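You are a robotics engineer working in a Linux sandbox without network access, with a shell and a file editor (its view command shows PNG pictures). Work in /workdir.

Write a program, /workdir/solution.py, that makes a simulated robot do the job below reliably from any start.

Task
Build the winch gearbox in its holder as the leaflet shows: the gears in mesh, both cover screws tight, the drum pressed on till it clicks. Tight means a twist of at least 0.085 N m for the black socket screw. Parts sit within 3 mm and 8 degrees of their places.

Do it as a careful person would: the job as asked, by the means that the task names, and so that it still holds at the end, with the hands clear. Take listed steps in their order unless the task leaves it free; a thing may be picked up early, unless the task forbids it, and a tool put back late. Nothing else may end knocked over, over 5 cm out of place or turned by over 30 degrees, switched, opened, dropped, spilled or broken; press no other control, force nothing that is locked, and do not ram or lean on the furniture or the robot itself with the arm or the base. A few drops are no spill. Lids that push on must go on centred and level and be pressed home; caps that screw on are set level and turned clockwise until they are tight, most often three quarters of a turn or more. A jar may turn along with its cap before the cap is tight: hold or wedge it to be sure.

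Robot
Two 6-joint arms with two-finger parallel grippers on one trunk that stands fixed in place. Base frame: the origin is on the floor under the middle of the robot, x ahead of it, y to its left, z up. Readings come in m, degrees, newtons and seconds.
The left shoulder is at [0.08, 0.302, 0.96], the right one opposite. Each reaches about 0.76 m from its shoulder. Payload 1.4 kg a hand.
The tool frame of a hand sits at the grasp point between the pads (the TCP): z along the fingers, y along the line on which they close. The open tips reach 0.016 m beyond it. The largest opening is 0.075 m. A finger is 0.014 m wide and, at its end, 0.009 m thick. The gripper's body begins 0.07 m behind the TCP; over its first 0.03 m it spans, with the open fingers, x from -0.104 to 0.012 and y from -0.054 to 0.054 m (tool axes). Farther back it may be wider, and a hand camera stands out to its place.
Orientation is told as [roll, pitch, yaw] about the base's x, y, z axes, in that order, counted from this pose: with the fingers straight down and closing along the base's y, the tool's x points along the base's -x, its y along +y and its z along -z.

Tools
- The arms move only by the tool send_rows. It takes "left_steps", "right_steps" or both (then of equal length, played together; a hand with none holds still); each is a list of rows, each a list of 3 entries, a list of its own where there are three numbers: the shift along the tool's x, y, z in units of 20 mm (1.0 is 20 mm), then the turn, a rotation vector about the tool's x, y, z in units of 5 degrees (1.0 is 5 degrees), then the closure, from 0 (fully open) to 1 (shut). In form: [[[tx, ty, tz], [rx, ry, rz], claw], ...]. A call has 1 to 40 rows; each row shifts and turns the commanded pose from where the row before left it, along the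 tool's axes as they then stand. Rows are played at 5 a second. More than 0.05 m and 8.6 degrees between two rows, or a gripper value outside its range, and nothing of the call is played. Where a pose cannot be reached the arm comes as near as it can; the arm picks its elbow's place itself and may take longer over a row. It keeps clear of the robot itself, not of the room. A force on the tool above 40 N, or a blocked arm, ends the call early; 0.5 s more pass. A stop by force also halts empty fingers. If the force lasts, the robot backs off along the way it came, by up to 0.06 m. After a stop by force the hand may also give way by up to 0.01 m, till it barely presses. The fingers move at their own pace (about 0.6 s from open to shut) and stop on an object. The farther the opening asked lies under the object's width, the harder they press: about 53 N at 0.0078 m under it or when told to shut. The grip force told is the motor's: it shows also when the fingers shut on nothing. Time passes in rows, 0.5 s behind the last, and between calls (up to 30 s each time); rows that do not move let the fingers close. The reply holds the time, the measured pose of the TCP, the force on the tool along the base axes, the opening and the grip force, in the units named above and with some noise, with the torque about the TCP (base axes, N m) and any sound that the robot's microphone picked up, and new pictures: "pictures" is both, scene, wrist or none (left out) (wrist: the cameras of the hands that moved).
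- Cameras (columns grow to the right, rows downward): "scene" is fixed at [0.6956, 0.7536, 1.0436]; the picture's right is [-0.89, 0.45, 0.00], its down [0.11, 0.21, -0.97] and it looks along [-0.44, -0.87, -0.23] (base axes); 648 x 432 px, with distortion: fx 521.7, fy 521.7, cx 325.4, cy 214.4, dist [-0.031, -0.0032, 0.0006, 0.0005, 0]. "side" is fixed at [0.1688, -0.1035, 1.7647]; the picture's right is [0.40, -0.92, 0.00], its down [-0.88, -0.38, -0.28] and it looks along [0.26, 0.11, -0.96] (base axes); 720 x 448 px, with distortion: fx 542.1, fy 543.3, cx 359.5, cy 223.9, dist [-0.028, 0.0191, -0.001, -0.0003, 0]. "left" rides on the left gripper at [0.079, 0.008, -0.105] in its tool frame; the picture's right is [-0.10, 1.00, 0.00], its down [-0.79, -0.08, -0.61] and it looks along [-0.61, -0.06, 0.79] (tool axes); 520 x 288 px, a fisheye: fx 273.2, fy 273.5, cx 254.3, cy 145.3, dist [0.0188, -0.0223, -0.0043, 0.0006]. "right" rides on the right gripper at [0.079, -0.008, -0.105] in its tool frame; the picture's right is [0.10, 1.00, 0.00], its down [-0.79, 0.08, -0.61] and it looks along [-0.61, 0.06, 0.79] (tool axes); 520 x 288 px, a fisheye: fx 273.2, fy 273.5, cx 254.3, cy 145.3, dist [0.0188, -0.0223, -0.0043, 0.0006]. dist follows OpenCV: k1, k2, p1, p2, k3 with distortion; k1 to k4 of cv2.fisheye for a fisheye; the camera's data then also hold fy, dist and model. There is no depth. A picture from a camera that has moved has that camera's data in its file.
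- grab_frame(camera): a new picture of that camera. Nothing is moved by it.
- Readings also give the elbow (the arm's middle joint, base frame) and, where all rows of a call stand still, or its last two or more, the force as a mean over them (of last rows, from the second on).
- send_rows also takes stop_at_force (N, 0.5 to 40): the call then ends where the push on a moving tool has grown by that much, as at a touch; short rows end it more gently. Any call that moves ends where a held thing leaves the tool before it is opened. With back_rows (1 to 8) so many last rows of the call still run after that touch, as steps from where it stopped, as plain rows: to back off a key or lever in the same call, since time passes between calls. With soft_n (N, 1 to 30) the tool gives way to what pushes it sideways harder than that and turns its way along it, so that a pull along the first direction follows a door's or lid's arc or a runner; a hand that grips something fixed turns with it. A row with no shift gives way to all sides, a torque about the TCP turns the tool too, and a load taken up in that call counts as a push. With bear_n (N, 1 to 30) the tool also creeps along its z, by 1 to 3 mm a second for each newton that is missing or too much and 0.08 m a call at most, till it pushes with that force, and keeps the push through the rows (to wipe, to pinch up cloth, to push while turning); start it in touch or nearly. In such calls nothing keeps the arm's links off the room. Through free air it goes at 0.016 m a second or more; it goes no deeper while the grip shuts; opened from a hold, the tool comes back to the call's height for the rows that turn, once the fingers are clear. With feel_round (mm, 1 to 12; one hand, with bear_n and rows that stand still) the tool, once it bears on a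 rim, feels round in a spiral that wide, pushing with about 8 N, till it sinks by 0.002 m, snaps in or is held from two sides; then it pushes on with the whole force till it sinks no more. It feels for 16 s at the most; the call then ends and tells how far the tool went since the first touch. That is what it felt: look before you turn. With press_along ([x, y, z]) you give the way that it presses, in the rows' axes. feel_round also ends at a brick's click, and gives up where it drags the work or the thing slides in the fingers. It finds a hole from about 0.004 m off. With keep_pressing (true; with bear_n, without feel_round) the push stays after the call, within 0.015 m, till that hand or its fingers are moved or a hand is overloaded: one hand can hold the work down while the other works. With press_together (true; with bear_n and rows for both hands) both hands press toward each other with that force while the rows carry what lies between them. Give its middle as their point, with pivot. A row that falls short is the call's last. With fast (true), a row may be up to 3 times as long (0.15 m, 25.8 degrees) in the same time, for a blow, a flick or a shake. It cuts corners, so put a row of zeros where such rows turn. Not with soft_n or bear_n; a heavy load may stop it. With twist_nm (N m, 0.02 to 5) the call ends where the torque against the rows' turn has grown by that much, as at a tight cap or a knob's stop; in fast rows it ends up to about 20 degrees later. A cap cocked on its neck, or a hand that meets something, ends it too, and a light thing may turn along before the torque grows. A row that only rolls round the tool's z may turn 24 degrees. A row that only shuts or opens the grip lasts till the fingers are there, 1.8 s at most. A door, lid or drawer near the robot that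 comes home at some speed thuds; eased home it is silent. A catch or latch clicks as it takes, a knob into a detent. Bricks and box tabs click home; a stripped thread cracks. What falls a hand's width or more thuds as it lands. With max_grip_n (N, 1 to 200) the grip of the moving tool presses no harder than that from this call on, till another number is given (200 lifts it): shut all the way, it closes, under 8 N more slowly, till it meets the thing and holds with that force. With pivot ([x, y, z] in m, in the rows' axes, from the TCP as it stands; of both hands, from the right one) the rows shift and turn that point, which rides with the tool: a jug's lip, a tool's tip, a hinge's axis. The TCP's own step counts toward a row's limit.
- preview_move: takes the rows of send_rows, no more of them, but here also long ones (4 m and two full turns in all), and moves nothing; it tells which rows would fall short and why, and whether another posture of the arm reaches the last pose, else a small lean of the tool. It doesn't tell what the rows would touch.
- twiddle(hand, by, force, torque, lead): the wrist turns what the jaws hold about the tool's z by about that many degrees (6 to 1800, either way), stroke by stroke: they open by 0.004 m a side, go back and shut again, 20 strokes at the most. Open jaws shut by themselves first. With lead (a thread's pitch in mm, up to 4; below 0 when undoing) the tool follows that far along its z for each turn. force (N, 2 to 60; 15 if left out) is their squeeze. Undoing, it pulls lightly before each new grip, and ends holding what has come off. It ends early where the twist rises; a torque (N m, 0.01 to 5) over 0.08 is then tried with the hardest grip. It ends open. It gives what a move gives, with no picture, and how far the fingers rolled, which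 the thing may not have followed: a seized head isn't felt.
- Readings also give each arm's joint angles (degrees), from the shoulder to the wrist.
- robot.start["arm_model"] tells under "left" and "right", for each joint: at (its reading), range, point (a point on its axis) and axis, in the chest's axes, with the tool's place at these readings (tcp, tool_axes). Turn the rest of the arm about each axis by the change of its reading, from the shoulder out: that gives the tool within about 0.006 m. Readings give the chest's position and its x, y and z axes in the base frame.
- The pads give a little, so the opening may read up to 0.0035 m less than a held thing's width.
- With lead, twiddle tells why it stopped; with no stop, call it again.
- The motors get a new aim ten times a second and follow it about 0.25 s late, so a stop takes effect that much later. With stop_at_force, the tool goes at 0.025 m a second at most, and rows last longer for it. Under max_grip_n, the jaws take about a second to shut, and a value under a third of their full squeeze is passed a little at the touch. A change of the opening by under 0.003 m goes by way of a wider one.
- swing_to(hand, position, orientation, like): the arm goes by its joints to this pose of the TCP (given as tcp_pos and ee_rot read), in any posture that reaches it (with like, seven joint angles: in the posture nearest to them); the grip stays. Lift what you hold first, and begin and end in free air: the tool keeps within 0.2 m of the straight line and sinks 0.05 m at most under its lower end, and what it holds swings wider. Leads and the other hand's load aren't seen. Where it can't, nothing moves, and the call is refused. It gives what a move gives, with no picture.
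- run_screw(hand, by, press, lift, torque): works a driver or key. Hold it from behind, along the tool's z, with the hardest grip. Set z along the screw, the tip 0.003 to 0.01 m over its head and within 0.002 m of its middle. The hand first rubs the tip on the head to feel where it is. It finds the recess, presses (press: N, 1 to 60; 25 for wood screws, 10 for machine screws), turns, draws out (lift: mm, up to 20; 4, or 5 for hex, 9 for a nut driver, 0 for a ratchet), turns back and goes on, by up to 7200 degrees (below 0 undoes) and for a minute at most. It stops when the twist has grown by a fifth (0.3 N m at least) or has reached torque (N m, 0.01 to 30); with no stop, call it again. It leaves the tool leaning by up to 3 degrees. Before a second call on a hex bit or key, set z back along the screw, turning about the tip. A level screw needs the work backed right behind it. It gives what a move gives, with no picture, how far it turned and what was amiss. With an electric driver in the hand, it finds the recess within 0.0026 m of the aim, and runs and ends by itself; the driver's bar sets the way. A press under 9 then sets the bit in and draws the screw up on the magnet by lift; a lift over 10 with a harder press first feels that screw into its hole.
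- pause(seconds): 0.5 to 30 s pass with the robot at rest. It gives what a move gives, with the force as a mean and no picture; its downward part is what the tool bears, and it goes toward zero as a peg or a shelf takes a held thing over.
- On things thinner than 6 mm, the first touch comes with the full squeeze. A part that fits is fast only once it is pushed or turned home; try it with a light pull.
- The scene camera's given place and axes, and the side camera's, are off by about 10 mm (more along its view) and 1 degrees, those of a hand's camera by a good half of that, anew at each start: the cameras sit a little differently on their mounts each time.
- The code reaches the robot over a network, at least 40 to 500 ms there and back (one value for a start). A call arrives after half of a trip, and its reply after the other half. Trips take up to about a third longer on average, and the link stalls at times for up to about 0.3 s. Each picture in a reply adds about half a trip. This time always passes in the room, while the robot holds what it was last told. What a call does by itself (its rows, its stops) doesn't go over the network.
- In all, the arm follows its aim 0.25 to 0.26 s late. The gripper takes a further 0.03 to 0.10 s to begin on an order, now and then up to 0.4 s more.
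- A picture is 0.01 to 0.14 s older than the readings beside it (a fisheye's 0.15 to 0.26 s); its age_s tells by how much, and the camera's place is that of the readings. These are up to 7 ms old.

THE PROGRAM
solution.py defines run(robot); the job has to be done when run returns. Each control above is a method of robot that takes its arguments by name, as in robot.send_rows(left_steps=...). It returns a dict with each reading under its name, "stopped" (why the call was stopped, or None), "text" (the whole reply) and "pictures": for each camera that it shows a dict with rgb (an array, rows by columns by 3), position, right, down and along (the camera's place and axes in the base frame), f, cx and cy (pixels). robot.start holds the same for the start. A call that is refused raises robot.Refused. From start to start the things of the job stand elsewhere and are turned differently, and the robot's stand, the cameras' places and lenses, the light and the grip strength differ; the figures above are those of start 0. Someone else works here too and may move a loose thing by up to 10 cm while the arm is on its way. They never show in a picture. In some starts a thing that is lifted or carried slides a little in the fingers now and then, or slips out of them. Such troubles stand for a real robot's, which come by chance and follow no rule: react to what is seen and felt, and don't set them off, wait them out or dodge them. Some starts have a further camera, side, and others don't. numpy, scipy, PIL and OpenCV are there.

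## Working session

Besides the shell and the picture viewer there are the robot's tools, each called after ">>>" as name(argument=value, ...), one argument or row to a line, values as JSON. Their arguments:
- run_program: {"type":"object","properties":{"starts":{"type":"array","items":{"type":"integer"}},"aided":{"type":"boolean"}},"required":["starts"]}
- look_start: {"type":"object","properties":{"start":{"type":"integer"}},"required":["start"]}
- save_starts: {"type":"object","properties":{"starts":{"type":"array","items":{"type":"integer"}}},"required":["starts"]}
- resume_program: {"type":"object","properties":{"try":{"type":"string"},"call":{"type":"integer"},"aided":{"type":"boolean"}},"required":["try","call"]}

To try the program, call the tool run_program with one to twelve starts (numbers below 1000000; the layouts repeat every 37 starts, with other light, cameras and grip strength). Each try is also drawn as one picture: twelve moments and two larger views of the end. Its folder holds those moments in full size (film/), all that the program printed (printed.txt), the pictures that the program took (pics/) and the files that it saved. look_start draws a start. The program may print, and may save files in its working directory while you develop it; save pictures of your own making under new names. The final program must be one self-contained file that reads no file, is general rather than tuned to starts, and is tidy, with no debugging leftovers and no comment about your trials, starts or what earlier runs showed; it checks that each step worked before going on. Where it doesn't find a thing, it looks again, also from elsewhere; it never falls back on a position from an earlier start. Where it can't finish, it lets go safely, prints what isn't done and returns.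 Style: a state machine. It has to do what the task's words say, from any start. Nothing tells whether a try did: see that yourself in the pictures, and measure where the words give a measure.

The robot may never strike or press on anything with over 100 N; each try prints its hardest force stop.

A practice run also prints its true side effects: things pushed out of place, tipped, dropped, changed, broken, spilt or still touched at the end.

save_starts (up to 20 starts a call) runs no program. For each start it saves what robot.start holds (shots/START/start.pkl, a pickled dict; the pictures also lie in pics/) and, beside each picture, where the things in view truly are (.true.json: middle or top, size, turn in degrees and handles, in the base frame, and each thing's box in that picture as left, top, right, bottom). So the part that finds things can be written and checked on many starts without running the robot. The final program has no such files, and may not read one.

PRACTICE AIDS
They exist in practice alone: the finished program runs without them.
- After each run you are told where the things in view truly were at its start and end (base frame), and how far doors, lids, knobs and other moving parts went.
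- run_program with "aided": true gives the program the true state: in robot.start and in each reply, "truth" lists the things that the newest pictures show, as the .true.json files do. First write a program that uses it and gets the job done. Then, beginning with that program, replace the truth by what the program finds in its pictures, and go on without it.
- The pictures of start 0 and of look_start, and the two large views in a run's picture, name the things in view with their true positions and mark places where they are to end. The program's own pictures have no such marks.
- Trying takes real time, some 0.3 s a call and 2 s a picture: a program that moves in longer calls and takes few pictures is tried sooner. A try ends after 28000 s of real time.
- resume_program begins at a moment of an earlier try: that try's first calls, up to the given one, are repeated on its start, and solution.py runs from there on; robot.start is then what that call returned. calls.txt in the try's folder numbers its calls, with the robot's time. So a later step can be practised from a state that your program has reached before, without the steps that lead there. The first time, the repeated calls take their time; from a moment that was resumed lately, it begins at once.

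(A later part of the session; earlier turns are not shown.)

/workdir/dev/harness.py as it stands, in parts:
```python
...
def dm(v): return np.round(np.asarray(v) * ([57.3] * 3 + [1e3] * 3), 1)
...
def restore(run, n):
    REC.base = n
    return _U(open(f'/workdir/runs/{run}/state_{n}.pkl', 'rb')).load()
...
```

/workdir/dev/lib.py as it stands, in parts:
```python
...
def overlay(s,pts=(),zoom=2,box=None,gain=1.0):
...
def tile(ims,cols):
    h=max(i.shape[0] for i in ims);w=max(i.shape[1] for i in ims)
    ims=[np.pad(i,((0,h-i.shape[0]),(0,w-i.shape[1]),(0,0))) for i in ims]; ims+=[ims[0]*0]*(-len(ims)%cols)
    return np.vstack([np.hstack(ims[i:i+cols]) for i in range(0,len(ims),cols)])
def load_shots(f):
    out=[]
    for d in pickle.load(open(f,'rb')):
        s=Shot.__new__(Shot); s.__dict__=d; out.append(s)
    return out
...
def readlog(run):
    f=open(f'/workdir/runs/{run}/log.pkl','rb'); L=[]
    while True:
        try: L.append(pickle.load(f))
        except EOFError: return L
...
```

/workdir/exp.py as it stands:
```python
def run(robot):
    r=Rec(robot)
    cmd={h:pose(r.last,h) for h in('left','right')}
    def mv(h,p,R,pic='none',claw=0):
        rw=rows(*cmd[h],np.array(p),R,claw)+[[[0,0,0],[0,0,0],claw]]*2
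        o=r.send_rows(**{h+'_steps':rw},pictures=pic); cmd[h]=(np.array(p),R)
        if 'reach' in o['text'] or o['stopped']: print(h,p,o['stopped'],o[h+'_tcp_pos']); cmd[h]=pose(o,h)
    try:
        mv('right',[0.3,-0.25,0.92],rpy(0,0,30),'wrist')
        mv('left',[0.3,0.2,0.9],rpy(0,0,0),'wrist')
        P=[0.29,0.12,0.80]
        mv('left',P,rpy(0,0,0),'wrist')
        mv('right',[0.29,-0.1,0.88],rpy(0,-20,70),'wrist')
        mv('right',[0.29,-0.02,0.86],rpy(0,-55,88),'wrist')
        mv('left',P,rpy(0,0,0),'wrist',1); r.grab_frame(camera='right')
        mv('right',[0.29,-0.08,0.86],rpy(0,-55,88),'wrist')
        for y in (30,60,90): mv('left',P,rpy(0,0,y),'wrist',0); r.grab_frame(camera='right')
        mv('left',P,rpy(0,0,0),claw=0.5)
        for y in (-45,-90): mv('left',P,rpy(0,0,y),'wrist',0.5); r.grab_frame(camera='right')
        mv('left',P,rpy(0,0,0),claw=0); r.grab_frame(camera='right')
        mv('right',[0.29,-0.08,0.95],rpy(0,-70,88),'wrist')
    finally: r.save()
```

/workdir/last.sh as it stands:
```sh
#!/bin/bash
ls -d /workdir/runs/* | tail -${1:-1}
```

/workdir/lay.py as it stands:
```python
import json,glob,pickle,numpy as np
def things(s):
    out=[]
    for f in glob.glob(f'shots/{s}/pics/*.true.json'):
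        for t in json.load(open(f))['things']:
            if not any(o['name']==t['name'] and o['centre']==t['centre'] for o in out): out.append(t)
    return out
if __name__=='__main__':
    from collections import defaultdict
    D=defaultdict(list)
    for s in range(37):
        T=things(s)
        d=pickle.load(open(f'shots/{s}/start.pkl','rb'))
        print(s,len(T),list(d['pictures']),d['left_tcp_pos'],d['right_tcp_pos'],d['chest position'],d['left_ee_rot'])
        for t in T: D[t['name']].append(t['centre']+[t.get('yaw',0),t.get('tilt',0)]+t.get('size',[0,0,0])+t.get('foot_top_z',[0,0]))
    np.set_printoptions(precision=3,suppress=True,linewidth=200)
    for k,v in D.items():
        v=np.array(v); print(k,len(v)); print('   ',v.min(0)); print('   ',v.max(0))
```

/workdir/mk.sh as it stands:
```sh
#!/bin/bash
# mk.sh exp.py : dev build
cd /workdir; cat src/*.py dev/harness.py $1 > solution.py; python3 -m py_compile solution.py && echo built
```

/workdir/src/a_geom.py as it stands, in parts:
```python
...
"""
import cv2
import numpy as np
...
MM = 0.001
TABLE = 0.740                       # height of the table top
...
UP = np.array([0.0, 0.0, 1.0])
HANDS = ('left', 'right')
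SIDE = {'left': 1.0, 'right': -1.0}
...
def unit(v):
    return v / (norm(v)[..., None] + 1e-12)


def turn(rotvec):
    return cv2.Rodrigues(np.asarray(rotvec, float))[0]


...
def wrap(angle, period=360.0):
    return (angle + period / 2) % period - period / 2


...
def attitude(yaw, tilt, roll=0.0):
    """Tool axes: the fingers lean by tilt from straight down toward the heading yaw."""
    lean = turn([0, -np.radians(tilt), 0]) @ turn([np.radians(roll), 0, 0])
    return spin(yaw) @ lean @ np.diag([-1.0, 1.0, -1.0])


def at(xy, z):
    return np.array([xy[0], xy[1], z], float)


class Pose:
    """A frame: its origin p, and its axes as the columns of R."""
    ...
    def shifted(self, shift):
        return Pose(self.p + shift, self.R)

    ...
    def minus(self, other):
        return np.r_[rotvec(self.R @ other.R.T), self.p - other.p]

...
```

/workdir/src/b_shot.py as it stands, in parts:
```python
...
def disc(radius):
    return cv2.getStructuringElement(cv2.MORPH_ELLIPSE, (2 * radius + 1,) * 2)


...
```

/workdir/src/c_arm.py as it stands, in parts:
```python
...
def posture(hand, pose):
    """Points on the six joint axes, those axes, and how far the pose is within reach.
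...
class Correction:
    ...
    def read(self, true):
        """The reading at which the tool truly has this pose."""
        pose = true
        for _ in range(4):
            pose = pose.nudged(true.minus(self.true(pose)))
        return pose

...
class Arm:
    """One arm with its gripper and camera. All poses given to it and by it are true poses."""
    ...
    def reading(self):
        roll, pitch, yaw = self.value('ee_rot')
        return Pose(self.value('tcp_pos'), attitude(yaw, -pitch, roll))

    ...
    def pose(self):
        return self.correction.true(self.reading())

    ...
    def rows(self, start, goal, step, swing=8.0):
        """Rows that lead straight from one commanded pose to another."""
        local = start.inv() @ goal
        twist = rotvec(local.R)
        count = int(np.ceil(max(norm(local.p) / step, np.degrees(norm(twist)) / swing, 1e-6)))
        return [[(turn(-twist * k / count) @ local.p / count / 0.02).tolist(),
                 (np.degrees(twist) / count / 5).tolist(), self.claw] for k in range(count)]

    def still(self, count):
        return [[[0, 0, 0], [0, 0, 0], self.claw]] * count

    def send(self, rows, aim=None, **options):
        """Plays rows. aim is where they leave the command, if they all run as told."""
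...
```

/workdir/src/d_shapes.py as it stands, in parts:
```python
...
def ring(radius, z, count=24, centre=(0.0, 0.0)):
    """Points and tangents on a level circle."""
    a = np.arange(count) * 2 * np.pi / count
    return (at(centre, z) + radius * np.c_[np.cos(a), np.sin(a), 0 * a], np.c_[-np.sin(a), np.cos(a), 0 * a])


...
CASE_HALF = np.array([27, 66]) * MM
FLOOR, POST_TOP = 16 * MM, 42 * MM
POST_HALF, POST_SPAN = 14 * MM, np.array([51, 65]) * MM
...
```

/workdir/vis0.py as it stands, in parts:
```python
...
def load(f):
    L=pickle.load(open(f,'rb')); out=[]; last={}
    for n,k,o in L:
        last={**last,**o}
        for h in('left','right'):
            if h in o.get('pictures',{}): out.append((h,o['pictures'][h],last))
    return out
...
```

>>> resume_program(
  try="runs/011_start0",
  call=138,
  aided=true,
)

```text
start 0: the program ran to its end; ended at 272 s after 39 calls; force stops 0; side effects: none; picture: runs/012_start0/film.png
truly, at the start (base frame, m): bronze bush middle [0.326, 0.185, 0.747], turned 90.0 degrees; short steel shaft middle [0.49, 0.239, 0.769], turned -90.0 degrees; bronze bush middle [0.232, 0.001, 0.747], turned -10.0 degrees; short steel shaft middle [0.49, 0.205, 0.769], turned -90.0 degrees; bronze bush middle [0.537, 0.311, 0.747], turned 48.0 degrees; long steel shaft middle [0.49, 0.171, 0.777], turned -90.0 degrees; black spacer middle [0.575, 0.107, 0.744], turned 117.0 degrees; orange double gear middle [0.568, 0.03, 0.749], turned 2.0 degrees; white pinion middle [0.426, 0.151, 0.749], turned -76.0 degrees; blue output gear middle [0.411, 0.008, 0.744], turned -174.0 degrees; clear gearbox cover middle [0.51, -0.115, 0.753], turned -111.0 degrees; black socket screw middle [0.585, 0.181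, 0.748], turned -102.0 degrees; black socket screw middle [0.565, 0.271, 0.748], turned -16.0 degrees; red winch drum middle [0.371, -0.098, 0.751], turned -134.0 degrees; address label middle [0.446, 0.44, 0.815], turned -90.0 degrees; label feeder middle [0.491, 0.44, 0.777], turned -90.0 degrees
truly, at the end (base frame, m): bronze bush middle [0.356, 0.273, 0.747], turned 93.0 degrees; short steel shaft middle [0.49, 0.239, 0.769], turned -90.0 degrees; bronze bush middle [0.331, 0.087, 0.759], turned -9.0 degrees; short steel shaft middle [0.49, 0.205, 0.769], turned -90.0 degrees; bronze bush middle [0.331, 0.027, 0.755], turned 25.0 degrees; long steel shaft middle [0.49, 0.171, 0.777], turned -90.0 degrees; black spacer middle [0.575, 0.107, 0.744], turned 117.0 degrees; orange double gear middle [0.568, 0.03, 0.749], turned 2.0 degrees; white pinion middle [0.426, 0.151, 0.749], turned -76.0 degrees; blue output gear middle [0.411, 0.008, 0.744], turned -174.0 degrees; clear gearbox cover middle [0.51, -0.115, 0.753], turned -111.0 degrees; black socket screw middle [0.585, 0.181, 0.748], turned -102.0 degrees; black socket screw middle [0.565, 0.271, 0.748], turned -16.0 degrees; red winch drum middle [0.371, -0.098, 0.751], turned -134.0 degrees; purple gearbox case middle [0.33, 0.05, 0.763], turned -90.0 degrees; red-handled hex key middle [0.49, 0.069, 0.789], turned -90.0 degrees
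```

```bash
cd /workdir; cut -c1-5,13-250 $(./last.sh)/log.txt
```

```text
 143   down [320.   38.5 766.9] F [ 1.2 -0.1  1.3]
 144   down [320.   38.6 766.9] F [ 1.2 -0.4  0.8]
 145   down [320.1  38.3 765.3] F [ 1.9 -0.7  1.7]
 146   down [320.1  38.1 763.9] F [-0.   1.6  1. ]
 147   down [320.2  38.  763.9] F [0.4 0.6 0.7]
 148   down [319.9  38.  762.4] F [ 1.5 -0.   1.2]
 149   down [319.9  38.  762.3] F [ 1.5 -0.1  1.3]
 150   down [319.7  38.3 761.3] F [ 2.7 -1.   3.5]
 151   down [319.7  38.  761. ] F [0.2 1.7 6.6]
 152   down [320.2  38.1 760.8] F [1.  0.1 8.3]
 153   down [319.7  37.8 760.8] F [ 3.9 -2.1 10. ]
 154   down [320.1  38.1 760.6] F [ 0.7  0.9 10.8]
 155   down [319.4  37.6 760.2] F [ 4.2 -1.7 14.4]
 156   down [319.7  37.8 760.1] F [ 1.2  0.8 13.9]
 157   down [319.5  38.1 759.6] F [ 0.8  0.9 18. ]
 158   down [319.1  37.6 759.5] F [ 0.4  1.9 18.7]
 159   down [319.2  37.8 759.3] F [ 1.3  0.7 20.4]
 160   down [319.2  38.  759.1] F [ 1.8  0.8 23. ]
 161   down [318.9  37.7 758.9] F [ 0.7  1.9 24.8]
 162   down [318.7  38.  758.7] F [ 2.3  0.4 25.8]
 162    TXT t: 240.8
 163 seen [320.6  39.1 761.4]
 166 seated bush [320.2  37.9 749.2] [-0.2 -2.5] 0.58
 170 bear 10 [320.   98.2 766.7] [-0.77 -0.21 11.81]
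 170    TXT t: 255.1
 171 bear 20 [319.8  98.8 765.5] [-1.55 -0.73 20.72]
 171    TXT t: 259.1
 172 bear 25 [319.6  98.9 765. ] [-2.33 -0.47 25.29]
 172    TXT t: 263.0
 173 bear 30 [316.9 101.9 760.3] [-2.96 -0.84 29.35]
 173    TXT t: 266.9
 174 seen [320.5 100.  767.1]
 177 seated bush [320.3  98.1 752.2] [ 0.7 -1.2] 0.13
 177 == checkpoint 
```

```bash
cd /workdir; python3 - <<'E'
from dev.lib import *
L=readlog('012_start0')
ims=[]
for i,(n,k,o) in enumerate(L):
    if n=='grab_frame':
        p=o['pictures']['left']['rgb']; ims.append(cv2.resize(p[50:190,170:340],None,fx=2.6,fy=2.6,interpolation=cv2.INTER_CUBIC)); print(i+138,[ (t['centre'],t['tilt'],t['foot_top_z']) for t in o['truth'] if 'bush' in t['name'] and t['centre'][2]>.75])
sv('v/a.png',tile(ims,3))
L=readlog('011_start0')
last=None
for i,(n,k,o) in enumerate(L):
    c=[ (t['centre'],t['tilt']) for t in o.get('truth',[]) if 'bush' in t['name'] and t['centre'][2]>.75]
    if c!=last and i>83: print(i,c)
    last=c
E
```

```text
140 [([0.33, 0.087, 0.759], 24, [0.748, 0.769]), ([0.33, 0.027, 0.755], 0, [0.748, 0.762])]
163 [([0.331, 0.087, 0.759], 24, [0.748, 0.769]), ([0.33, 0.027, 0.755], 0, [0.748, 0.762])]
166 [([0.331, 0.086, 0.759], 25, [0.748, 0.769]), ([0.33, 0.027, 0.755], 0, [0.748, 0.762])]
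168 [([0.331, 0.087, 0.759], 24, [0.748, 0.769]), ([0.33, 0.027, 0.755], 0, [0.748, 0.762])]
174 [([0.331, 0.087, 0.759], 25, [0.748, 0.769]), ([0.331, 0.027, 0.755], 0, [0.748, 0.762])]
177 [([0.331, 0.087, 0.759], 24, [0.748, 0.769]), ([0.331, 0.027, 0.755], 0, [0.748, 0.762])]
86 [([0.329, 0.09, 0.765], 1)]
87 [([0.328, 0.09, 0.764], 1)]
88 [([0.328, 0.09, 0.763], 1)]
89 [([0.329, 0.089, 0.763], 1)]
92 [([0.329, 0.089, 0.762], 1)]
94 [([0.329, 0.089, 0.761], 1)]
97 [([0.329, 0.087, 0.759], 24)]
113 [([0.329, 0.087, 0.759], 24), ([0.537, 0.312, 0.772], 0)]
114 [([0.329, 0.087, 0.759], 24), ([0.537, 0.312, 0.773], 0)]
115 [([0.329, 0.087, 0.759], 24), ([0.33, 0.029, 0.772], 1)]
117 [([0.329, 0.087, 0.759], 24), ([0.33, 0.029, 0.765], 1)]
118 [([0.329, 0.087, 0.759], 24), ([0.331, 0.03, 0.765], 1)]
119 [([0.329, 0.087, 0.759], 24), ([0.33, 0.032, 0.763], 1)]
120 [([0.329, 0.087, 0.759], 24), ([0.33, 0.031, 0.764], 1)]
122 [([0.329, 0.087, 0.759], 24), ([0.331, 0.03, 0.765], 1)]
123 [([0.329, 0.087, 0.759], 24), ([0.331, 0.029, 0.766], 1)]
124 [([0.329, 0.087, 0.759], 24), ([0.33, 0.03, 0.766], 1)]
126 [([0.329, 0.087, 0.759], 24), ([0.331, 0.029, 0.765], 0)]
127 [([0.329, 0.087, 0.759], 24), ([0.331, 0.029, 0.764], 0)]
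128 [([0.329, 0.087, 0.759], 24), ([0.33, 0.029, 0.762], 0)]
129 [([0.329, 0.087, 0.759], 24), ([0.331, 0.029, 0.762], 0)]
130 [([0.329, 0.087, 0.759], 24), ([0.331, 0.028, 0.761], 0)]
131 [([0.33, 0.087, 0.759], 24), ([0.331, 0.028, 0.761], 0)]
134 [([0.33, 0.087, 0.759], 24), ([0.332, 0.028, 0.761], 1)]
136 [([0.33, 0.087, 0.759], 24), ([0.329, 0.028, 0.759], 24)]
```

View /workdir/v/a.png

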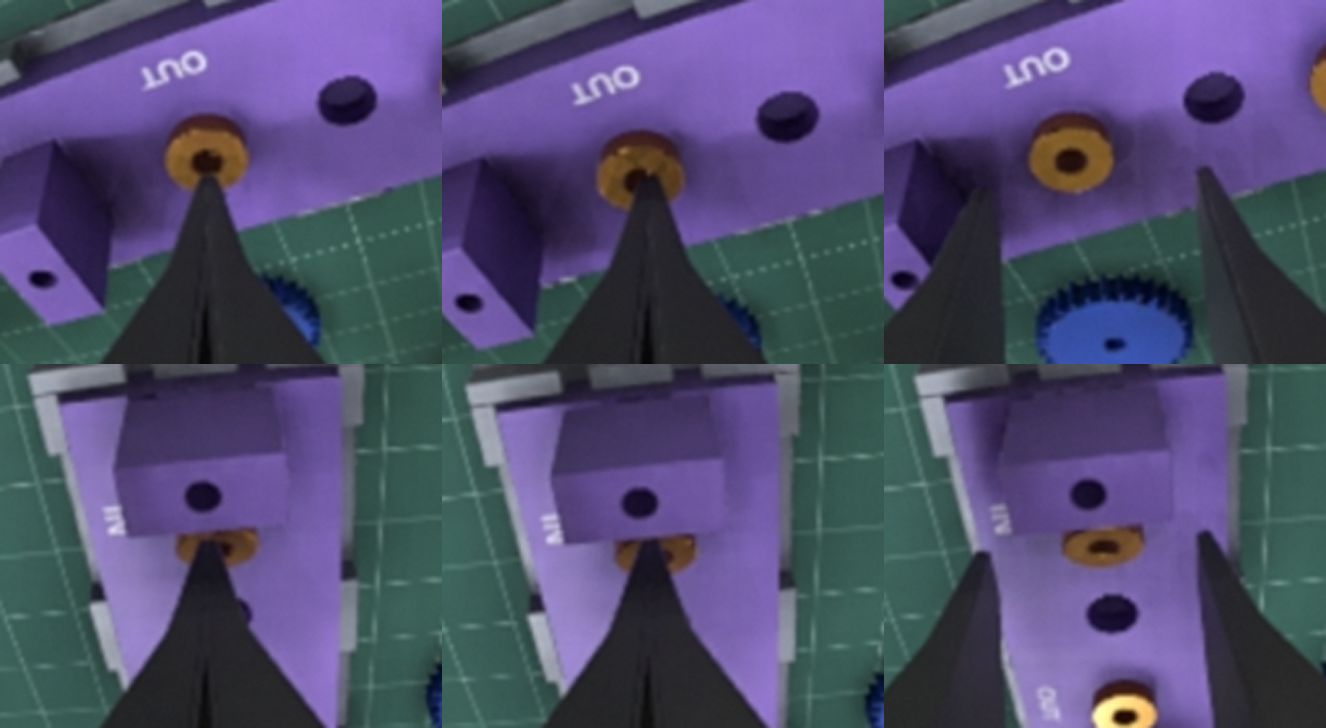

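```bash
cd /workdir
cat > t4.py <<'E'
from dev.lib import *
def angles(hand,pose):
    P,A,_=posture(hand,pose); out=np.cross(A[1],UP)
    el=lambda v:np.arctan2(v@out,v[2])
    a2=el(P[2]-P[1]);a3=el(P[3]-P[2]);a4=el(P[4]-P[3])
    return np.degrees([np.arctan2(out[1],out[0]),a2,wrap(a3-a2,2*np.pi),wrap(a4-a3,2*np.pi),np.arcsin(pose.R[:,2]@A[1]),np.arctan2(np.cross(A[4],pose.R[:,0])@A[5],A[4]@pose.R[:,0])])
def rd(o,h):
    r,p,y=o[h+'_ee_rot']; return Pose(o[h+'_tcp_pos'],attitude(y,-p,r))
if __name__=='__main__':
  L=readlog('011_start0'); h='left'; aim=rd(L[0][2],h); q0=angles(h,aim); m0=q0
  for i,(n,k,o) in enumerate(L):
    if n=='send_rows' and h+'_steps' in k:
        for t,r,c in k[h+'_steps']: aim=aim@Pose(np.array(t)*.02,turn(np.radians(np.array(r)*5)))
        q=angles(h,aim); m=angles(h,rd(o,h))
        if 14<i<32 or 33<i<53 or 80<i<89: print(i,'dq',np.round(q-q0,2),'dm',np.round(m-m0,2),'lag',np.round(m-q,2))
        q0,m0=q,m
E
python3 t4.py
```

```text
15 dq [-24.69  15.43  10.14 -31.47  -5.53  45.08] dm [-24.29  15.01   9.98 -30.85  -5.78  45.5 ] lag [ 0.18 -0.42 -0.06  0.41  0.1  -0.01]
17 dq [ 0.04  4.74  2.63 -7.31  0.13  0.05] dm [-0.11  4.82  2.68 -7.5   0.   -0.01] lag [ 0.02 -0.34 -0.02  0.22 -0.02 -0.07]
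18 dq [ 0.08  0.2  -0.02 -0.08  0.04  0.1 ] dm [ 0.17  0.15  0.22 -0.21 -0.02  0.19] lag [ 0.12 -0.4   0.22  0.1  -0.09  0.01]
19 dq [-0.06  0.11 -0.24  0.14  0.06 -0.04] dm [-0.17  0.34 -0.39  0.11  0.08 -0.06] lag [ 0.01 -0.17  0.07  0.06 -0.06 -0.01]
20 dq [ 0.06 -0.15  0.05  0.08  0.01  0.03] dm [ 0.01 -0.06 -0.   -0.09  0.01 -0.11] lag [-0.04 -0.08  0.02 -0.11 -0.06 -0.14]
22 dq [-0.17  3.21  1.72 -5.04 -0.04 -0.22] dm [-0.06  2.99  1.49 -4.33 -0.01  0.05] lag [ 0.06 -0.3  -0.21  0.6  -0.03  0.13]
23 dq [ 0.03  0.16  0.08 -0.28  0.04 -0.03] dm [ 0.    0.35  0.09 -0.45  0.01 -0.1 ] lag [ 0.03 -0.11 -0.19  0.43 -0.06  0.07]
24 dq [ 0.03 -0.12  0.01  0.08  0.03  0.01] dm [ 0.03 -0.03 -0.02  0.05 -0.    0.03] lag [ 0.03 -0.02 -0.22  0.4  -0.09  0.08]
25 dq [ 0.01 -0.1   0.02  0.04  0.03 -0.01] dm [ 0.    0.02  0.   -0.02  0.    0.  ] lag [ 0.02  0.09 -0.24  0.35 -0.12  0.09]
27 dq [-0.04 -0.2   0.07  0.04  0.03 -0.04] dm [ 0.03 -0.08  0.03  0.05 -0.    0.03] lag [ 0.09  0.21 -0.28  0.36 -0.15  0.15]
28 dq [-0.06 -0.14  0.05 -0.    0.03 -0.06] dm [-0.18 -0.37  0.4  -0.31 -0.   -0.01] lag [-0.02 -0.03  0.08  0.05 -0.19  0.21]
29 dq [ 0.08  0.11 -0.18  0.13  0.02 -0.01] dm [ 0.03 -0.01 -0.02  0.03 -0.    0.03] lag [-0.07 -0.14  0.24 -0.05 -0.21  0.24]
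30 dq [0. 0. 0. 0. 0. 0.] dm [ 0.06  0.09 -0.43  0.16  0.03 -0.26] lag [-0.01 -0.05 -0.19  0.12 -0.18 -0.02]
31 dq [0. 0. 0. 0. 0. 0.] dm [0. 0. 0. 0. 0. 0.] lag [-0.01 -0.05 -0.19  0.12 -0.18 -0.02]
34 dq [-18.24  13.52 -20.17   6.73  -0.42   1.95] dm [-18.24  13.25 -20.34   7.11  -0.32   1.83] lag [ 0.06 -0.17 -0.22  0.4  -0.07 -0.16]
36 dq [ 0.35  0.94  0.68 -1.83 -0.35  0.15] dm [ 0.37  0.97  0.65 -1.65 -0.39  0.26] lag [ 0.08 -0.15 -0.24  0.58 -0.11 -0.05]
37 dq [ 0.01  0.07  0.03 -0.17  0.05  0.04] dm [ 0.01  0.08 -0.02  0.01  0.07  0.02] lag [ 0.08 -0.13 -0.29  0.77 -0.09 -0.08]
38 dq [-0.01  0.02  0.02 -0.15  0.02  0.02] dm [-0.15  0.04  0.19 -0.45  0.07 -0.08] lag [-0.06 -0.11 -0.13  0.47 -0.04 -0.17]
39 dq [ 0.1  -0.07 -0.05  0.11 -0.02  0.09] dm [-0.02 -0.05  0.06 -0.09  0.07 -0.03] lag [-0.18 -0.09 -0.02  0.27  0.05 -0.3 ]
41 dq [ 0.04 -0.14  0.04 -0.01 -0.16  0.08] dm [ 0.03 -0.07  0.02 -0.02 -0.08  0.02] lag [-0.19 -0.01 -0.04  0.25  0.13 -0.35]
42 dq [ 0.02 -0.11  0.05 -0.02 -0.12  0.06] dm [ 0.26 -0.04 -0.09  0.01 -0.31  0.14] lag [ 0.05  0.05 -0.17  0.28 -0.06 -0.27]
43 dq [-0.15 -0.1   0.16 -0.09  0.04 -0.04] dm [-0.14  0.01 -0.04  0.06 -0.02  0.16] lag [ 0.06  0.16 -0.37  0.42 -0.12 -0.07]
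44 dq [ 0.    0.2   0.09 -0.29 -0.    0.  ] dm [-0.    0.11 -0.07  0.11  0.    0.02] lag [ 0.06  0.07 -0.53  0.82 -0.12 -0.05]
45 dq [ 0.    0.2   0.09 -0.29  0.    0.  ] dm [ 0.    0.05  0.08 -0.13 -0.    0.  ] lag [ 0.06 -0.08 -0.54  0.97 -0.12 -0.05]
46 dq [ 0.    0.2   0.09 -0.29  0.    0.  ] dm [-0.02  0.24  0.27 -0.52  0.   -0.02] lag [ 0.04 -0.04 -0.36  0.74 -0.11 -0.07]
47 dq [-0.    0.21  0.08 -0.29  0.    0.  ] dm [ 0.01  0.21 -0.04 -0.16 -0.    0.01] lag [ 0.05 -0.04 -0.48  0.87 -0.11 -0.06]
48 dq [-0.    0.21  0.08 -0.29  0.    0.  ] dm [ 0.07  0.18  0.07 -0.25  0.   -0.03] lag [ 0.11 -0.07 -0.49  0.9  -0.11 -0.09]
49 dq [-0.    0.21  0.08 -0.28  0.    0.  ] dm [ 0.03  0.21  0.13 -0.26 -0.07  0.04] lag [ 0.15 -0.07 -0.44  0.93 -0.19 -0.05]
50 dq [-0.    0.21  0.08 -0.28  0.    0.  ] dm [-0.14  0.09  0.36 -0.72  0.12  0.02] lag [ 0.01 -0.2  -0.17  0.49 -0.06 -0.03]
51 dq [-0.    0.21  0.08 -0.28  0.    0.  ] dm [-0.07  0.02  0.26 -0.43  0.01 -0.09] lag [-0.06 -0.38  0.02  0.34 -0.06 -0.12]
52 dq [-0.    0.21  0.07 -0.28  0.    0.  ] dm [-0.01  0.31 -0.07 -0.09  0.01  0.01] lag [-0.08 -0.29 -0.13  0.52 -0.05 -0.12]
81 dq [-0.25  1.68 -0.06 -1.08  0.43 -0.19] dm [-0.19  1.79  0.04 -1.2   0.13  0.11] lag [ 0.12 -0.28 -0.21  0.52  0.01  0.16]
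82 dq [-0.06 -0.04  0.03 -0.    0.   -0.09] dm [-0.14 -0.04  0.06 -0.03  0.01 -0.04] lag [ 0.05 -0.28 -0.18  0.49  0.01  0.21]
83 dq [ 0.05 -0.01 -0.02  0.02 -0.   -0.03] dm [ 0.02  0.   -0.    0.01 -0.    0.02] lag [ 0.02 -0.27 -0.17  0.47  0.02  0.27]
85 dq [-0.02 -0.18  0.19 -0.17 -0.13 -0.04] dm [ 0.04 -0.06  0.07 -0.07 -0.08  0.03] lag [ 0.07 -0.15 -0.29  0.58  0.06  0.33]
86 dq [-0.03 -0.15  0.16 -0.14 -0.08 -0.05] dm [-0.17  0.03  0.01  0.08  0.04 -0.15] lag [-0.07  0.03 -0.44  0.8   0.18  0.23]
87 dq [ 0.1  -0.14  0.1  -0.14 -0.11  0.08] dm [ 0.23 -0.21  0.49 -0.46 -0.25  0.1 ] lag [ 0.06 -0.04 -0.05  0.48  0.04  0.25]
88 dq [ 0.    0.22  0.09 -0.31  0.   -0.  ] dm [ 0.01 -0.01  0.18 -0.24  0.06 -0.  ] lag [ 0.07 -0.28  0.04  0.55  0.11  0.25]
```

```bash
cd /workdir; cat > ex/e6.py <<'E'
def dev_main(robot):
    S = restore('011_start0', 14); a = S['arms']['left']
    P = Pose([.32, .07, .83], attitude(-80, 10)); goal = a.correction.read(P)
    def go(g, step=.03, settle=0, **k): a.send(a.rows(a.aim, g, step) + a.still(settle), g, **k); return dm(a.reading().minus(g))[[3, 4, 5]]
    rng = np.random.default_rng(0)
    go(goal)
    for t in range(3):
        go(goal.shifted(rng.normal(0, .02, 3))); L('arrive', go(goal), *[go(goal, settle=1) for _ in range(6)])
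    for t in range(2):
        go(goal.shifted(rng.normal(0, .02, 3))); e = go(goal); out = []
        for _ in range(4): a.reply = robot.pause(seconds=1); out.append(dm(a.reading().minus(goal))[3:])
        L('pause', e, *out)
    for t in range(6):
        go(goal.shifted(UP * .01)); L('from above fast', go(goal, .005), end='') if 0 else None
        e1 = go(goal, .005); go(goal.shifted(UP * .01)); e2 = go(goal, .001); L('from above', e1, 'slow', e2)
    for t in range(5):
        e = go(goal.shifted(rng.normal(0, .02, 3))); rows = a.rows(a.aim, goal, .03); aim = goal
        for k in range(24):
            amp = 3 * MM * (1 - k / 23); g = goal.shifted(amp * np.array([np.cos(k * 1.05), np.sin(k * 1.05), .5 * np.sin(k * 1.57)]))
            rows += a.rows(aim, g, .05); aim = g
        a.send(rows, goal); L('dither', dm(a.reading().minus(goal))[3:], go(goal, settle=1))
E
./mk.sh "ex/common.py ex/e6.py"
```

```text
built
```

>>> resume_program(
  try="runs/011_start0",
  call=14,
)

```text
start 0: the program ran to its end; ended at 171 s after 76 calls; force stops 0; side effects: none; picture: runs/013_start0/film.png
truly, at the start (base frame, m): bronze bush middle [0.326, 0.185, 0.747], turned 90.0 degrees; short steel shaft middle [0.49, 0.239, 0.769], turned -90.0 degrees; bronze bush middle [0.232, 0.001, 0.747], turned -10.0 degrees; short steel shaft middle [0.49, 0.205, 0.769], turned -90.0 degrees; bronze bush middle [0.537, 0.311, 0.747], turned 48.0 degrees; long steel shaft middle [0.49, 0.171, 0.777], turned -90.0 degrees; black spacer middle [0.575, 0.107, 0.744], turned 117.0 degrees; orange double gear middle [0.568, 0.03, 0.749], turned 2.0 degrees; white pinion middle [0.426, 0.151, 0.749], turned -76.0 degrees; blue output gear middle [0.411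, 0.008, 0.744], turned -174.0 degrees; clear gearbox cover middle [0.51, -0.115, 0.753], turned -111.0 degrees; black socket screw middle [0.585, 0.181, 0.748], turned -102.0 degrees; black socket screw middle [0.565, 0.271, 0.748], turned -16.0 degrees; red winch drum middle [0.371, -0.098, 0.751], turned -134.0 degrees; address label middle [0.446, 0.44, 0.815], turned -90.0 degrees; label feeder middle [0.491, 0.44, 0.777], turned -90.0 degrees
truly, at the end (base frame, m): bronze bush middle [0.326, 0.185, 0.747], turned 90.0 degrees; short steel shaft middle [0.49, 0.239, 0.769], turned -90.0 degrees; bronze bush middle [0.232, 0.001, 0.747], turned -10.0 degrees; short steel shaft middle [0.49, 0.205, 0.769], turned -90.0 degrees; bronze bush middle [0.537, 0.311, 0.747], turned 48.0 degrees; long steel shaft middle [0.49, 0.171, 0.777], turned -90.0 degrees; black spacer middle [0.575, 0.107, 0.744], turned 117.0 degrees; orange double gear middle [0.568, 0.03, 0.749], turned 2.0 degrees; white pinion middle [0.426, 0.151, 0.749], turned -76.0 degrees; blue output gear middle [0.411, 0.008, 0.744], turned -174.0 degrees; clear gearbox cover middle [0.51, -0.115, 0.753], turned -111.0 degrees; black socket screw middle [0.585, 0.181, 0.748], turned -102.0 degrees; black socket screw middle [0.565, 0.271, 0.748], turned -16.0 degrees; red winch drum middle [0.371, -0.098, 0.751], turned -134.0 degrees; purple gearbox case middle [0.33, 0.05, 0.763], turned -90.0 degrees; red-handled hex key middle [0.49, 0.069, 0.789], turned -90.0 degrees
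```

```bash
cd /workdir; cut -c1-5,13-250 $(./last.sh)/log.txt
```

```text
  23 arrive [-0.6  0.1  2.3] [-0.8  0.3  1.4] [-0.8  0.3  1.3] [-0.9  0.4  1.3] [-0.9  0.4  1.2] [-0.9  0.4  1.2] [-1.   0.4  1.1]
  31 arrive [-1.6 -0.3 -0.9] [-1.5  0.  -0.9] [-1.5  0.  -0.9] [-1.5  0.  -0.9] [-1.5  0.  -0.9] [-1.5  0.1 -0.8] [-1.5  0.1 -0.8]
  39 arrive [ 0.1 -2.5 -0.1] [-0.1 -2.5  0. ] [-0.1 -2.5  0. ] [-0.1 -2.4  0. ] [-0.2 -2.4  0. ] [-0.2 -2.4  0. ] [-0.2 -2.3  0. ]
  45 pause [-0.1 -1.2  1.9] [ 0.2 -1.2  2. ] [ 0.3 -1.3  2. ] [ 0.3 -1.3  2. ] [ 0.3 -1.4  2. ]
  51 pause [ 0.4 -0.4  0.7] [ 0.6 -0.5  0.8] [ 0.7 -0.6  0.8] [ 0.7 -0.6  0.8] [ 0.8 -0.7  0.8]
  55 from above [-0.4 -0.5  2.4] slow [-0.   0.2  1.2]
  59 from above [ 0.1 -0.5  1.3] slow [-0.2 -0.2  1.9]
  63 from above [-0.  -0.1  1.6] slow [-0.6  1.2  0.9]
  67 from above [-0.2  0.4  1. ] slow [-0.4  0.7  1.4]
  71 from above [-0.6  0.3  0.8] slow [-0.4  0.5  0.9]
  75 from above [-0.4  0.3  0.9] slow [-0.8  0.8  0.1]
  78 dither [-0.   0.5 -1.1] [-0.   0.5 -1.1]
  81 dither [ 0.1 -0.4 -0.4] [ 0.1 -0.4 -0.4]
  84 dither [-1.   0.2 -0.8] [-1.   0.3 -0.8]
  87 dither [-0.4 -0.2 -0.8] [-0.4 -0.3 -0.7]
  90 dither [ 0.1  0.9 -0.8] [ 0.2  0.9 -0.7]
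```

```bash
cd /workdir
cat > t5.py <<'E'
from dev.lib import *
import lay
ims=[]
for s in (0,3,7,17,18,25):
    d=pickle.load(open(f'shots/{s}/start.pkl','rb'))
    for c in ('side','scene'):
        if c in d['pictures']: ims.append(cv2.resize(d['pictures'][c]['rgb'],(520,330))); break
sv('v/a.png',tile(ims,3))
S=load_shots('v/S0.pkl')
sv('v/b.png',tile([overlay(S[i],zoom=1.5) for i in (32,26)],2))
E
python3 t5.py
```

```text
(no output)
```

View /workdir/v/a.png

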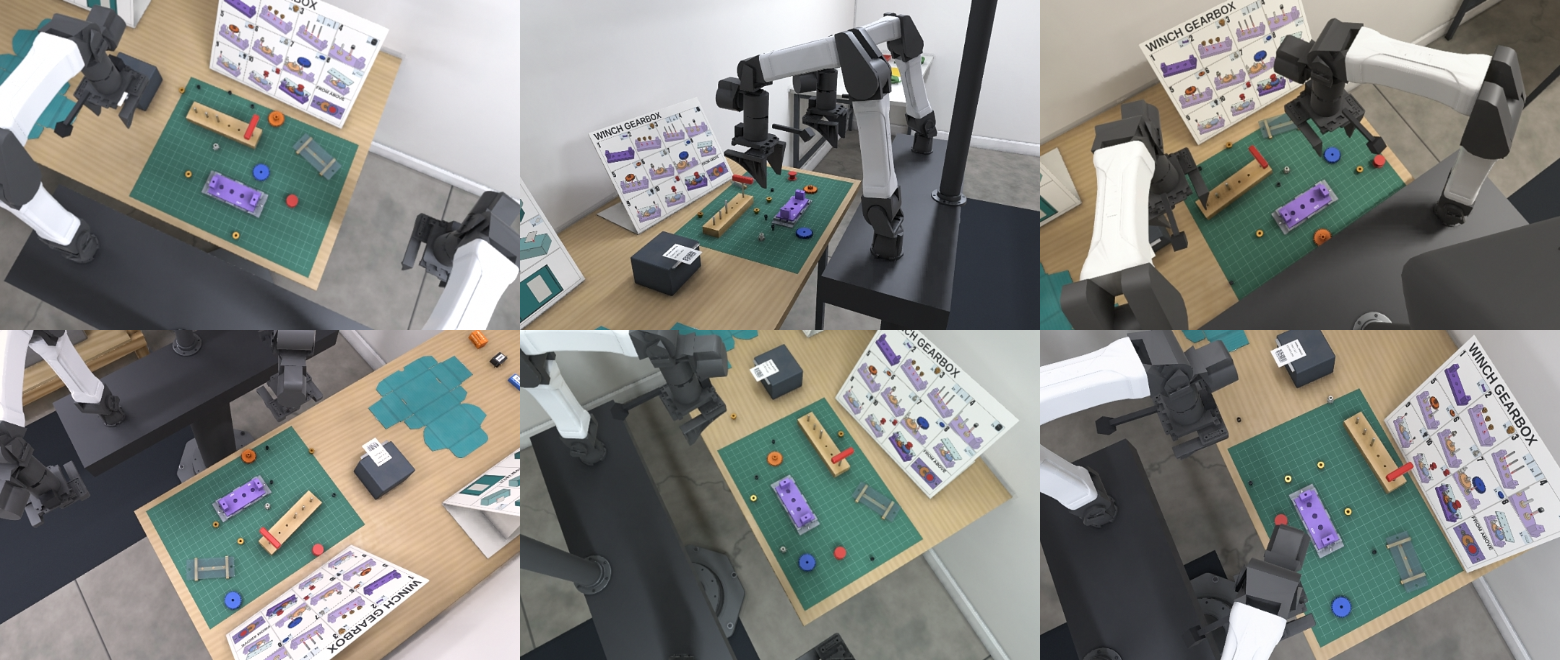

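View /workdir/v/b.png

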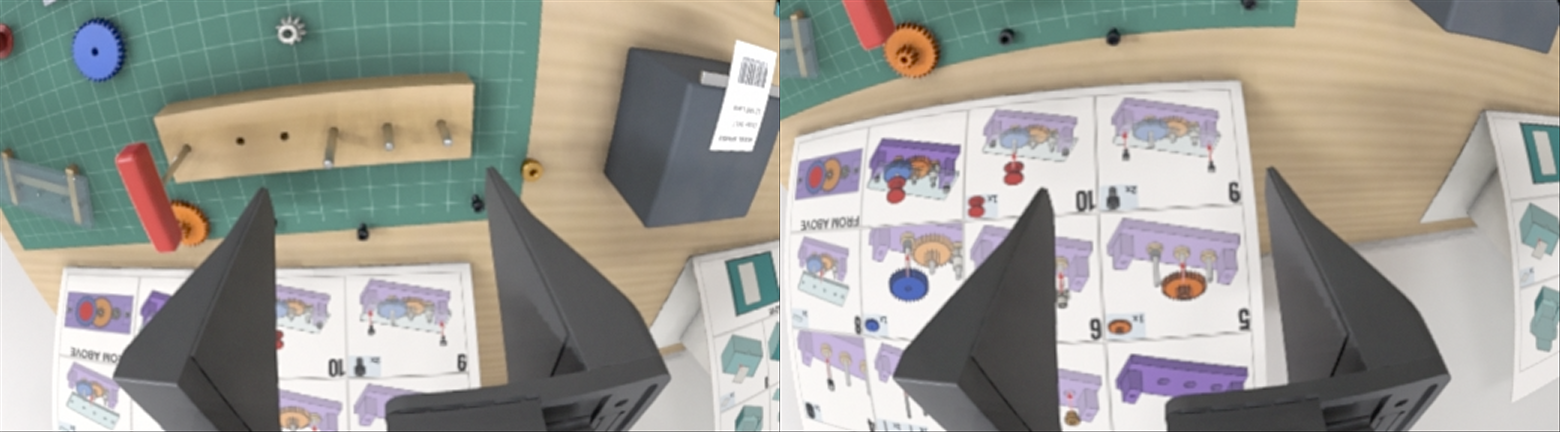

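```bash
cd /workdir; cat > src/e_relief.py <<'E'
# --------------------------------------------------------------------------
# Room for the gripper
# --------------------------------------------------------------------------

# What each finger touches with: boxes of (lower end, upper end, front, thickness), tool frame.
FINGER_BOXES = np.array([[15.8, 4.3, -6.5, 9.3], [4.3, -11.2, -33, 10.3], [-11.2, -13.4, -33, 16],
                         [-13.4, -33, -54, 18.3], [-33, -47, -83, 24], [-47, -70, -104, 27]]) * MM
HEEL = np.array([7.5, 0, 15.8]) * MM        # the fingertips' corner toward the camera
BODY_BOXES = np.array([[[-104, -54, -100], [12, 54, -70]], [[-80, -36, -200], [-8, 36, -100]],
                       [[0, -14, -135], [80, 14, -112]], [[68, -28, -145], [115, 28, -95]]]) * MM


def box_skin(low, high, step):
    """Points on the faces of a box."""
    counts = np.ceil((np.array(high) - low) / step).astype(int) + 1
    index = np.indices(counts).reshape(3, -1).T
    index = index[((index == 0) | (index == counts - 1)).any(1)]
    return low + index * (np.array(high) - low) / (counts - 1)


@functools.lru_cache(maxsize=None)
def gripper_skin(millimetres):
    """Points on the gripper at this opening, and the room that each is to keep under it."""
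    half = millimetres * MM / 2
    finger = [box_skin([front, half, top], [HEEL[0], half + thick, end], 4 * MM if end > -0.02 else 7 * MM)
              for end, top, front, thick in FINGER_BOXES]
    finger = np.concatenate(finger)
    points = np.concatenate([finger, finger * [1, -1, 1]] + [box_skin(*b, 9 * MM) for b in BODY_BOXES])
    return points, np.interp(-points[:, 2], np.array([-5, -4, 30, 70]) * MM, np.array([0, 1.5, 3, 8]) * MM)


def tips_at(point, R, ahead):
    """The tool's pose with the fingertips' heel level with point, and so far behind it."""
    return Pose(point + unit(at(R[:, 0], 0)) * ahead - R @ HEEL, R)


class Relief:
    """The height of everything on the table, in cells of a millimetre."""
    CORNER, SIZE = np.array([0.0, -0.55]), (900, 1150)
    MARGINS = (1, 2, 3, 5, 8, 12)

    def __init__(self, blocks):
        """blocks are pairs of a convex outline and the height of its top."""
        heights = np.zeros(self.SIZE, np.uint8)
        for outline, top in sorted(blocks, key=lambda block: block[1]):
            cells = np.rint((outline[:, :2] - self.CORNER)[:, ::-1] / MM * 8).astype(np.int32)
            cv2.fillConvexPoly(heights, cells, int(min(255, round((top - TABLE) / MM))), shift=3)
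        self.layers = {m: cv2.dilate(heights, disc(m)) for m in self.MARGINS}

    def under(self, points, margin):
        cells = np.rint((points[..., :2] - self.CORNER) / MM).astype(int)
        rows, columns = (np.clip(cells[..., k], 0, self.SIZE[k] - 1) for k in (0, 1))
        return TABLE + self.layers[margin][rows, columns] * MM

    def room(self, pose, *widths):
        """Millimetres that the gripper has to its sides at this pose, at each opening; 0 if none."""
        skins = [gripper_skin(round(w / MM)) for w in widths]
        points = pose @ np.concatenate([s[0] for s in skins])
        points[:, 2] -= np.concatenate([s[1] for s in skins])
        points = points[points[:, 2] < TABLE + 0.2]
        room = 0
        for margin in self.MARGINS:
            if (points[:, 2] < self.under(points, margin)).any():
                break
            room = margin
        return room

    def lift(self, pose, points):
        """How far the pose has to rise for the points, given in its frame, to pass over everything."""
        points = pose @ points
        return (self.under(points, self.MARGINS[-1]) - points[:, 2]).max()


def slab(pose, half, top):
    return pose @ np.array([[x * half[0], y * half[1], 0] for x, y in ((-1, -1), (-1, 1), (1, 1), (1, -1))]), top


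def column(xy, radius, top):
    return ring(radius, 0, 16, xy)[0], top


def case_blocks(case):
    posts = [slab(case @ Pose([0, s * POST_SPAN.mean(), 0]), (POST_HALF, np.ptp(POST_SPAN) / 2), TABLE + POST_TOP)
             for s in (-1, 1)]
    return posts + [slab(case, CASE_HALF, TABLE + FLOOR), slab(case, (0.037, 0.087), TABLE + 0.012)]
E
sed -i 's/^import cv2$/import functools\n\nimport cv2/' src/a_geom.py
cat > ex/e7.py <<'E'
def dev_main(robot):
    a = Arm(robot, 'left'); rng = np.random.default_rng(0); out = []
    for h in HANDS:
        a = Arm(robot, h); s = SIDE[h]
        for k in range(220):
            P = Pose([rng.uniform(.15, .42), s * rng.uniform(-.25, .42), rng.uniform(.755, .88)], attitude(s * rng.uniform(-150, 100), rng.uniform(-20, 42)))
            sp = posture(h, P)[2]
            if sp < -.01: continue
            mid = Pose([.33, s * .2, .88], attitude(P.yaw * .5, 0))
            rows = a.rows(a.aim, mid, 5, 400) + a.rows(mid, P, 5, 400)
            r = robot.preview_move(**{h + '_steps': rows}); out.append((h, P.p, P.R, sp, r['text']))
    pickle.dump(out, open('prev.pkl', 'wb')); L({k: v for k, v in r.items()})
E
./mk.sh "ex/common.py ex/e7.py"
```

```text
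built
```

>>> run_program(
  starts=[1],
)

```text
start 1: the program ran to its end; ended at 94 s after 332 calls; force stops 0; side effects: none; picture: runs/014_start1/film.png
truly, at the start (base frame, m): bronze bush middle [0.287, -0.135, 0.747], turned -57.0 degrees; short steel shaft middle [0.54, 0.189, 0.769], turned -90.0 degrees; bronze bush middle [0.381, 0.19, 0.747], turned 170.0 degrees; short steel shaft middle [0.54, 0.155, 0.769], turned -90.0 degrees; bronze bush middle [0.574, -0.118, 0.747], turned 43.0 degrees; long steel shaft middle [0.54, 0.121, 0.777], turned -90.0 degrees; black spacer middle [0.304, 0.257, 0.744], turned 159.0 degrees; orange double gear middle [0.297, 0.024, 0.749], turned 142.0 degrees; white pinion middle [0.354, 0.15, 0.749], turned 91.0 degrees; blue output gear middle [0.31, -0.262, 0.744], turned -60.0 degrees; clear gearbox cover middle [0.474, -0.16, 0.753], turned -124.0 degrees; black socket screw middle [0.579, 0.088, 0.748], turned -12.0 degrees; black socket screw middle [0.266, -0.09, 0.748], turned 55.0 degrees; red winch drum middle [0.468, 0.006, 0.751], turned 171.0 degrees; cover rest middle [0.476, -0.158, 0.745], turned -124.0 degrees; purple gearbox case middle [0.38, 0.0, 0.763], turned -90.0 degrees
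truly, at the end (base frame, m): bronze bush middle [0.287, -0.135, 0.747], turned -57.0 degrees; short steel shaft middle [0.54, 0.189, 0.769], turned -90.0 degrees; bronze bush middle [0.381, 0.19, 0.747], turned 170.0 degrees; short steel shaft middle [0.54, 0.155, 0.769], turned -90.0 degrees; bronze bush middle [0.574, -0.118, 0.747], turned 43.0 degrees; long steel shaft middle [0.54, 0.121, 0.777], turned -90.0 degrees; black spacer middle [0.304, 0.257, 0.744], turned 159.0 degrees; orange double gear middle [0.297, 0.024, 0.749], turned 142.0 degrees; white pinion middle [0.354, 0.15, 0.749], turned 91.0 degrees; blue output gear middle [0.31, -0.262, 0.744], turned -60.0 degrees; clear gearbox cover middle [0.474, -0.16, 0.753], turned -124.0 degrees; black socket screw middle [0.579, 0.088, 0.748], turned -12.0 degrees; black socket screw middle [0.266, -0.09, 0.748], turned 55.0 degrees; red winch drum middle [0.468, 0.006, 0.751], turned 171.0 degrees; cover rest middle [0.476, -0.158, 0.745], turned -124.0 degrees; purple gearbox case middle [0.38, 0.0, 0.763], turned -90.0 degrees
```

```bash
cd /workdir; cut -c1-600 $(./last.sh)/log.txt; python3 - <<'E'
from dev.lib import *
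import re,collections
D=pickle.load(open(sorted(glob.glob('runs/*'))[-1]+'/prev.pkl','rb'))
C=collections.Counter(re.sub(r'[-\d.]+','#',d[4])[:260] for d in D)
for k,v in C.most_common(12): print(v,k)
E
```

```text
 332    0.0 {'stopped': None, 'text': 'every row is in reach', 'every row is in reach': '', 'pictures': {}}
228 every row is in reach
29 right hand would fall short: row # (row #: the arm would meet the robot's body; short by # m and # degrees; no clear posture reaches the last pose from here)
24 left hand would fall short: row # (row #: the arm would meet the robot's body; short by # m and # degrees; no clear posture reaches the last pose from here)
19 left hand would fall short: row # (row #: the arm would meet the other arm; short by # m and # degrees; no clear posture reaches the last pose from here; it does with the tool turned by [#, #, #] degrees about the base axes)
15 left hand would fall short: row # (row #: the arm would meet the robot's body; short by # m and # degrees; no clear posture reaches the last pose from here; it does with the tool turned by [#, #, #] degrees about the base axes)
14 right hand would fall short: row # (row #: the arm would meet the robot's body; short by # m and # degrees; no clear posture reaches the last pose from here; it does with the tool turned by [#, #, #] degrees about the base axes)
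2 right hand would fall short: row # (row #: joint # at its end (# is at the shoulder); short by # m and # degrees; no clear posture reaches the last pose from here; it does with the tool turned by [#, #, #] degrees about the base axes)
1 left hand would fall short: row # (row #: the arm would meet the other arm; short by # m and # degrees; no clear posture reaches the last pose from here)
```

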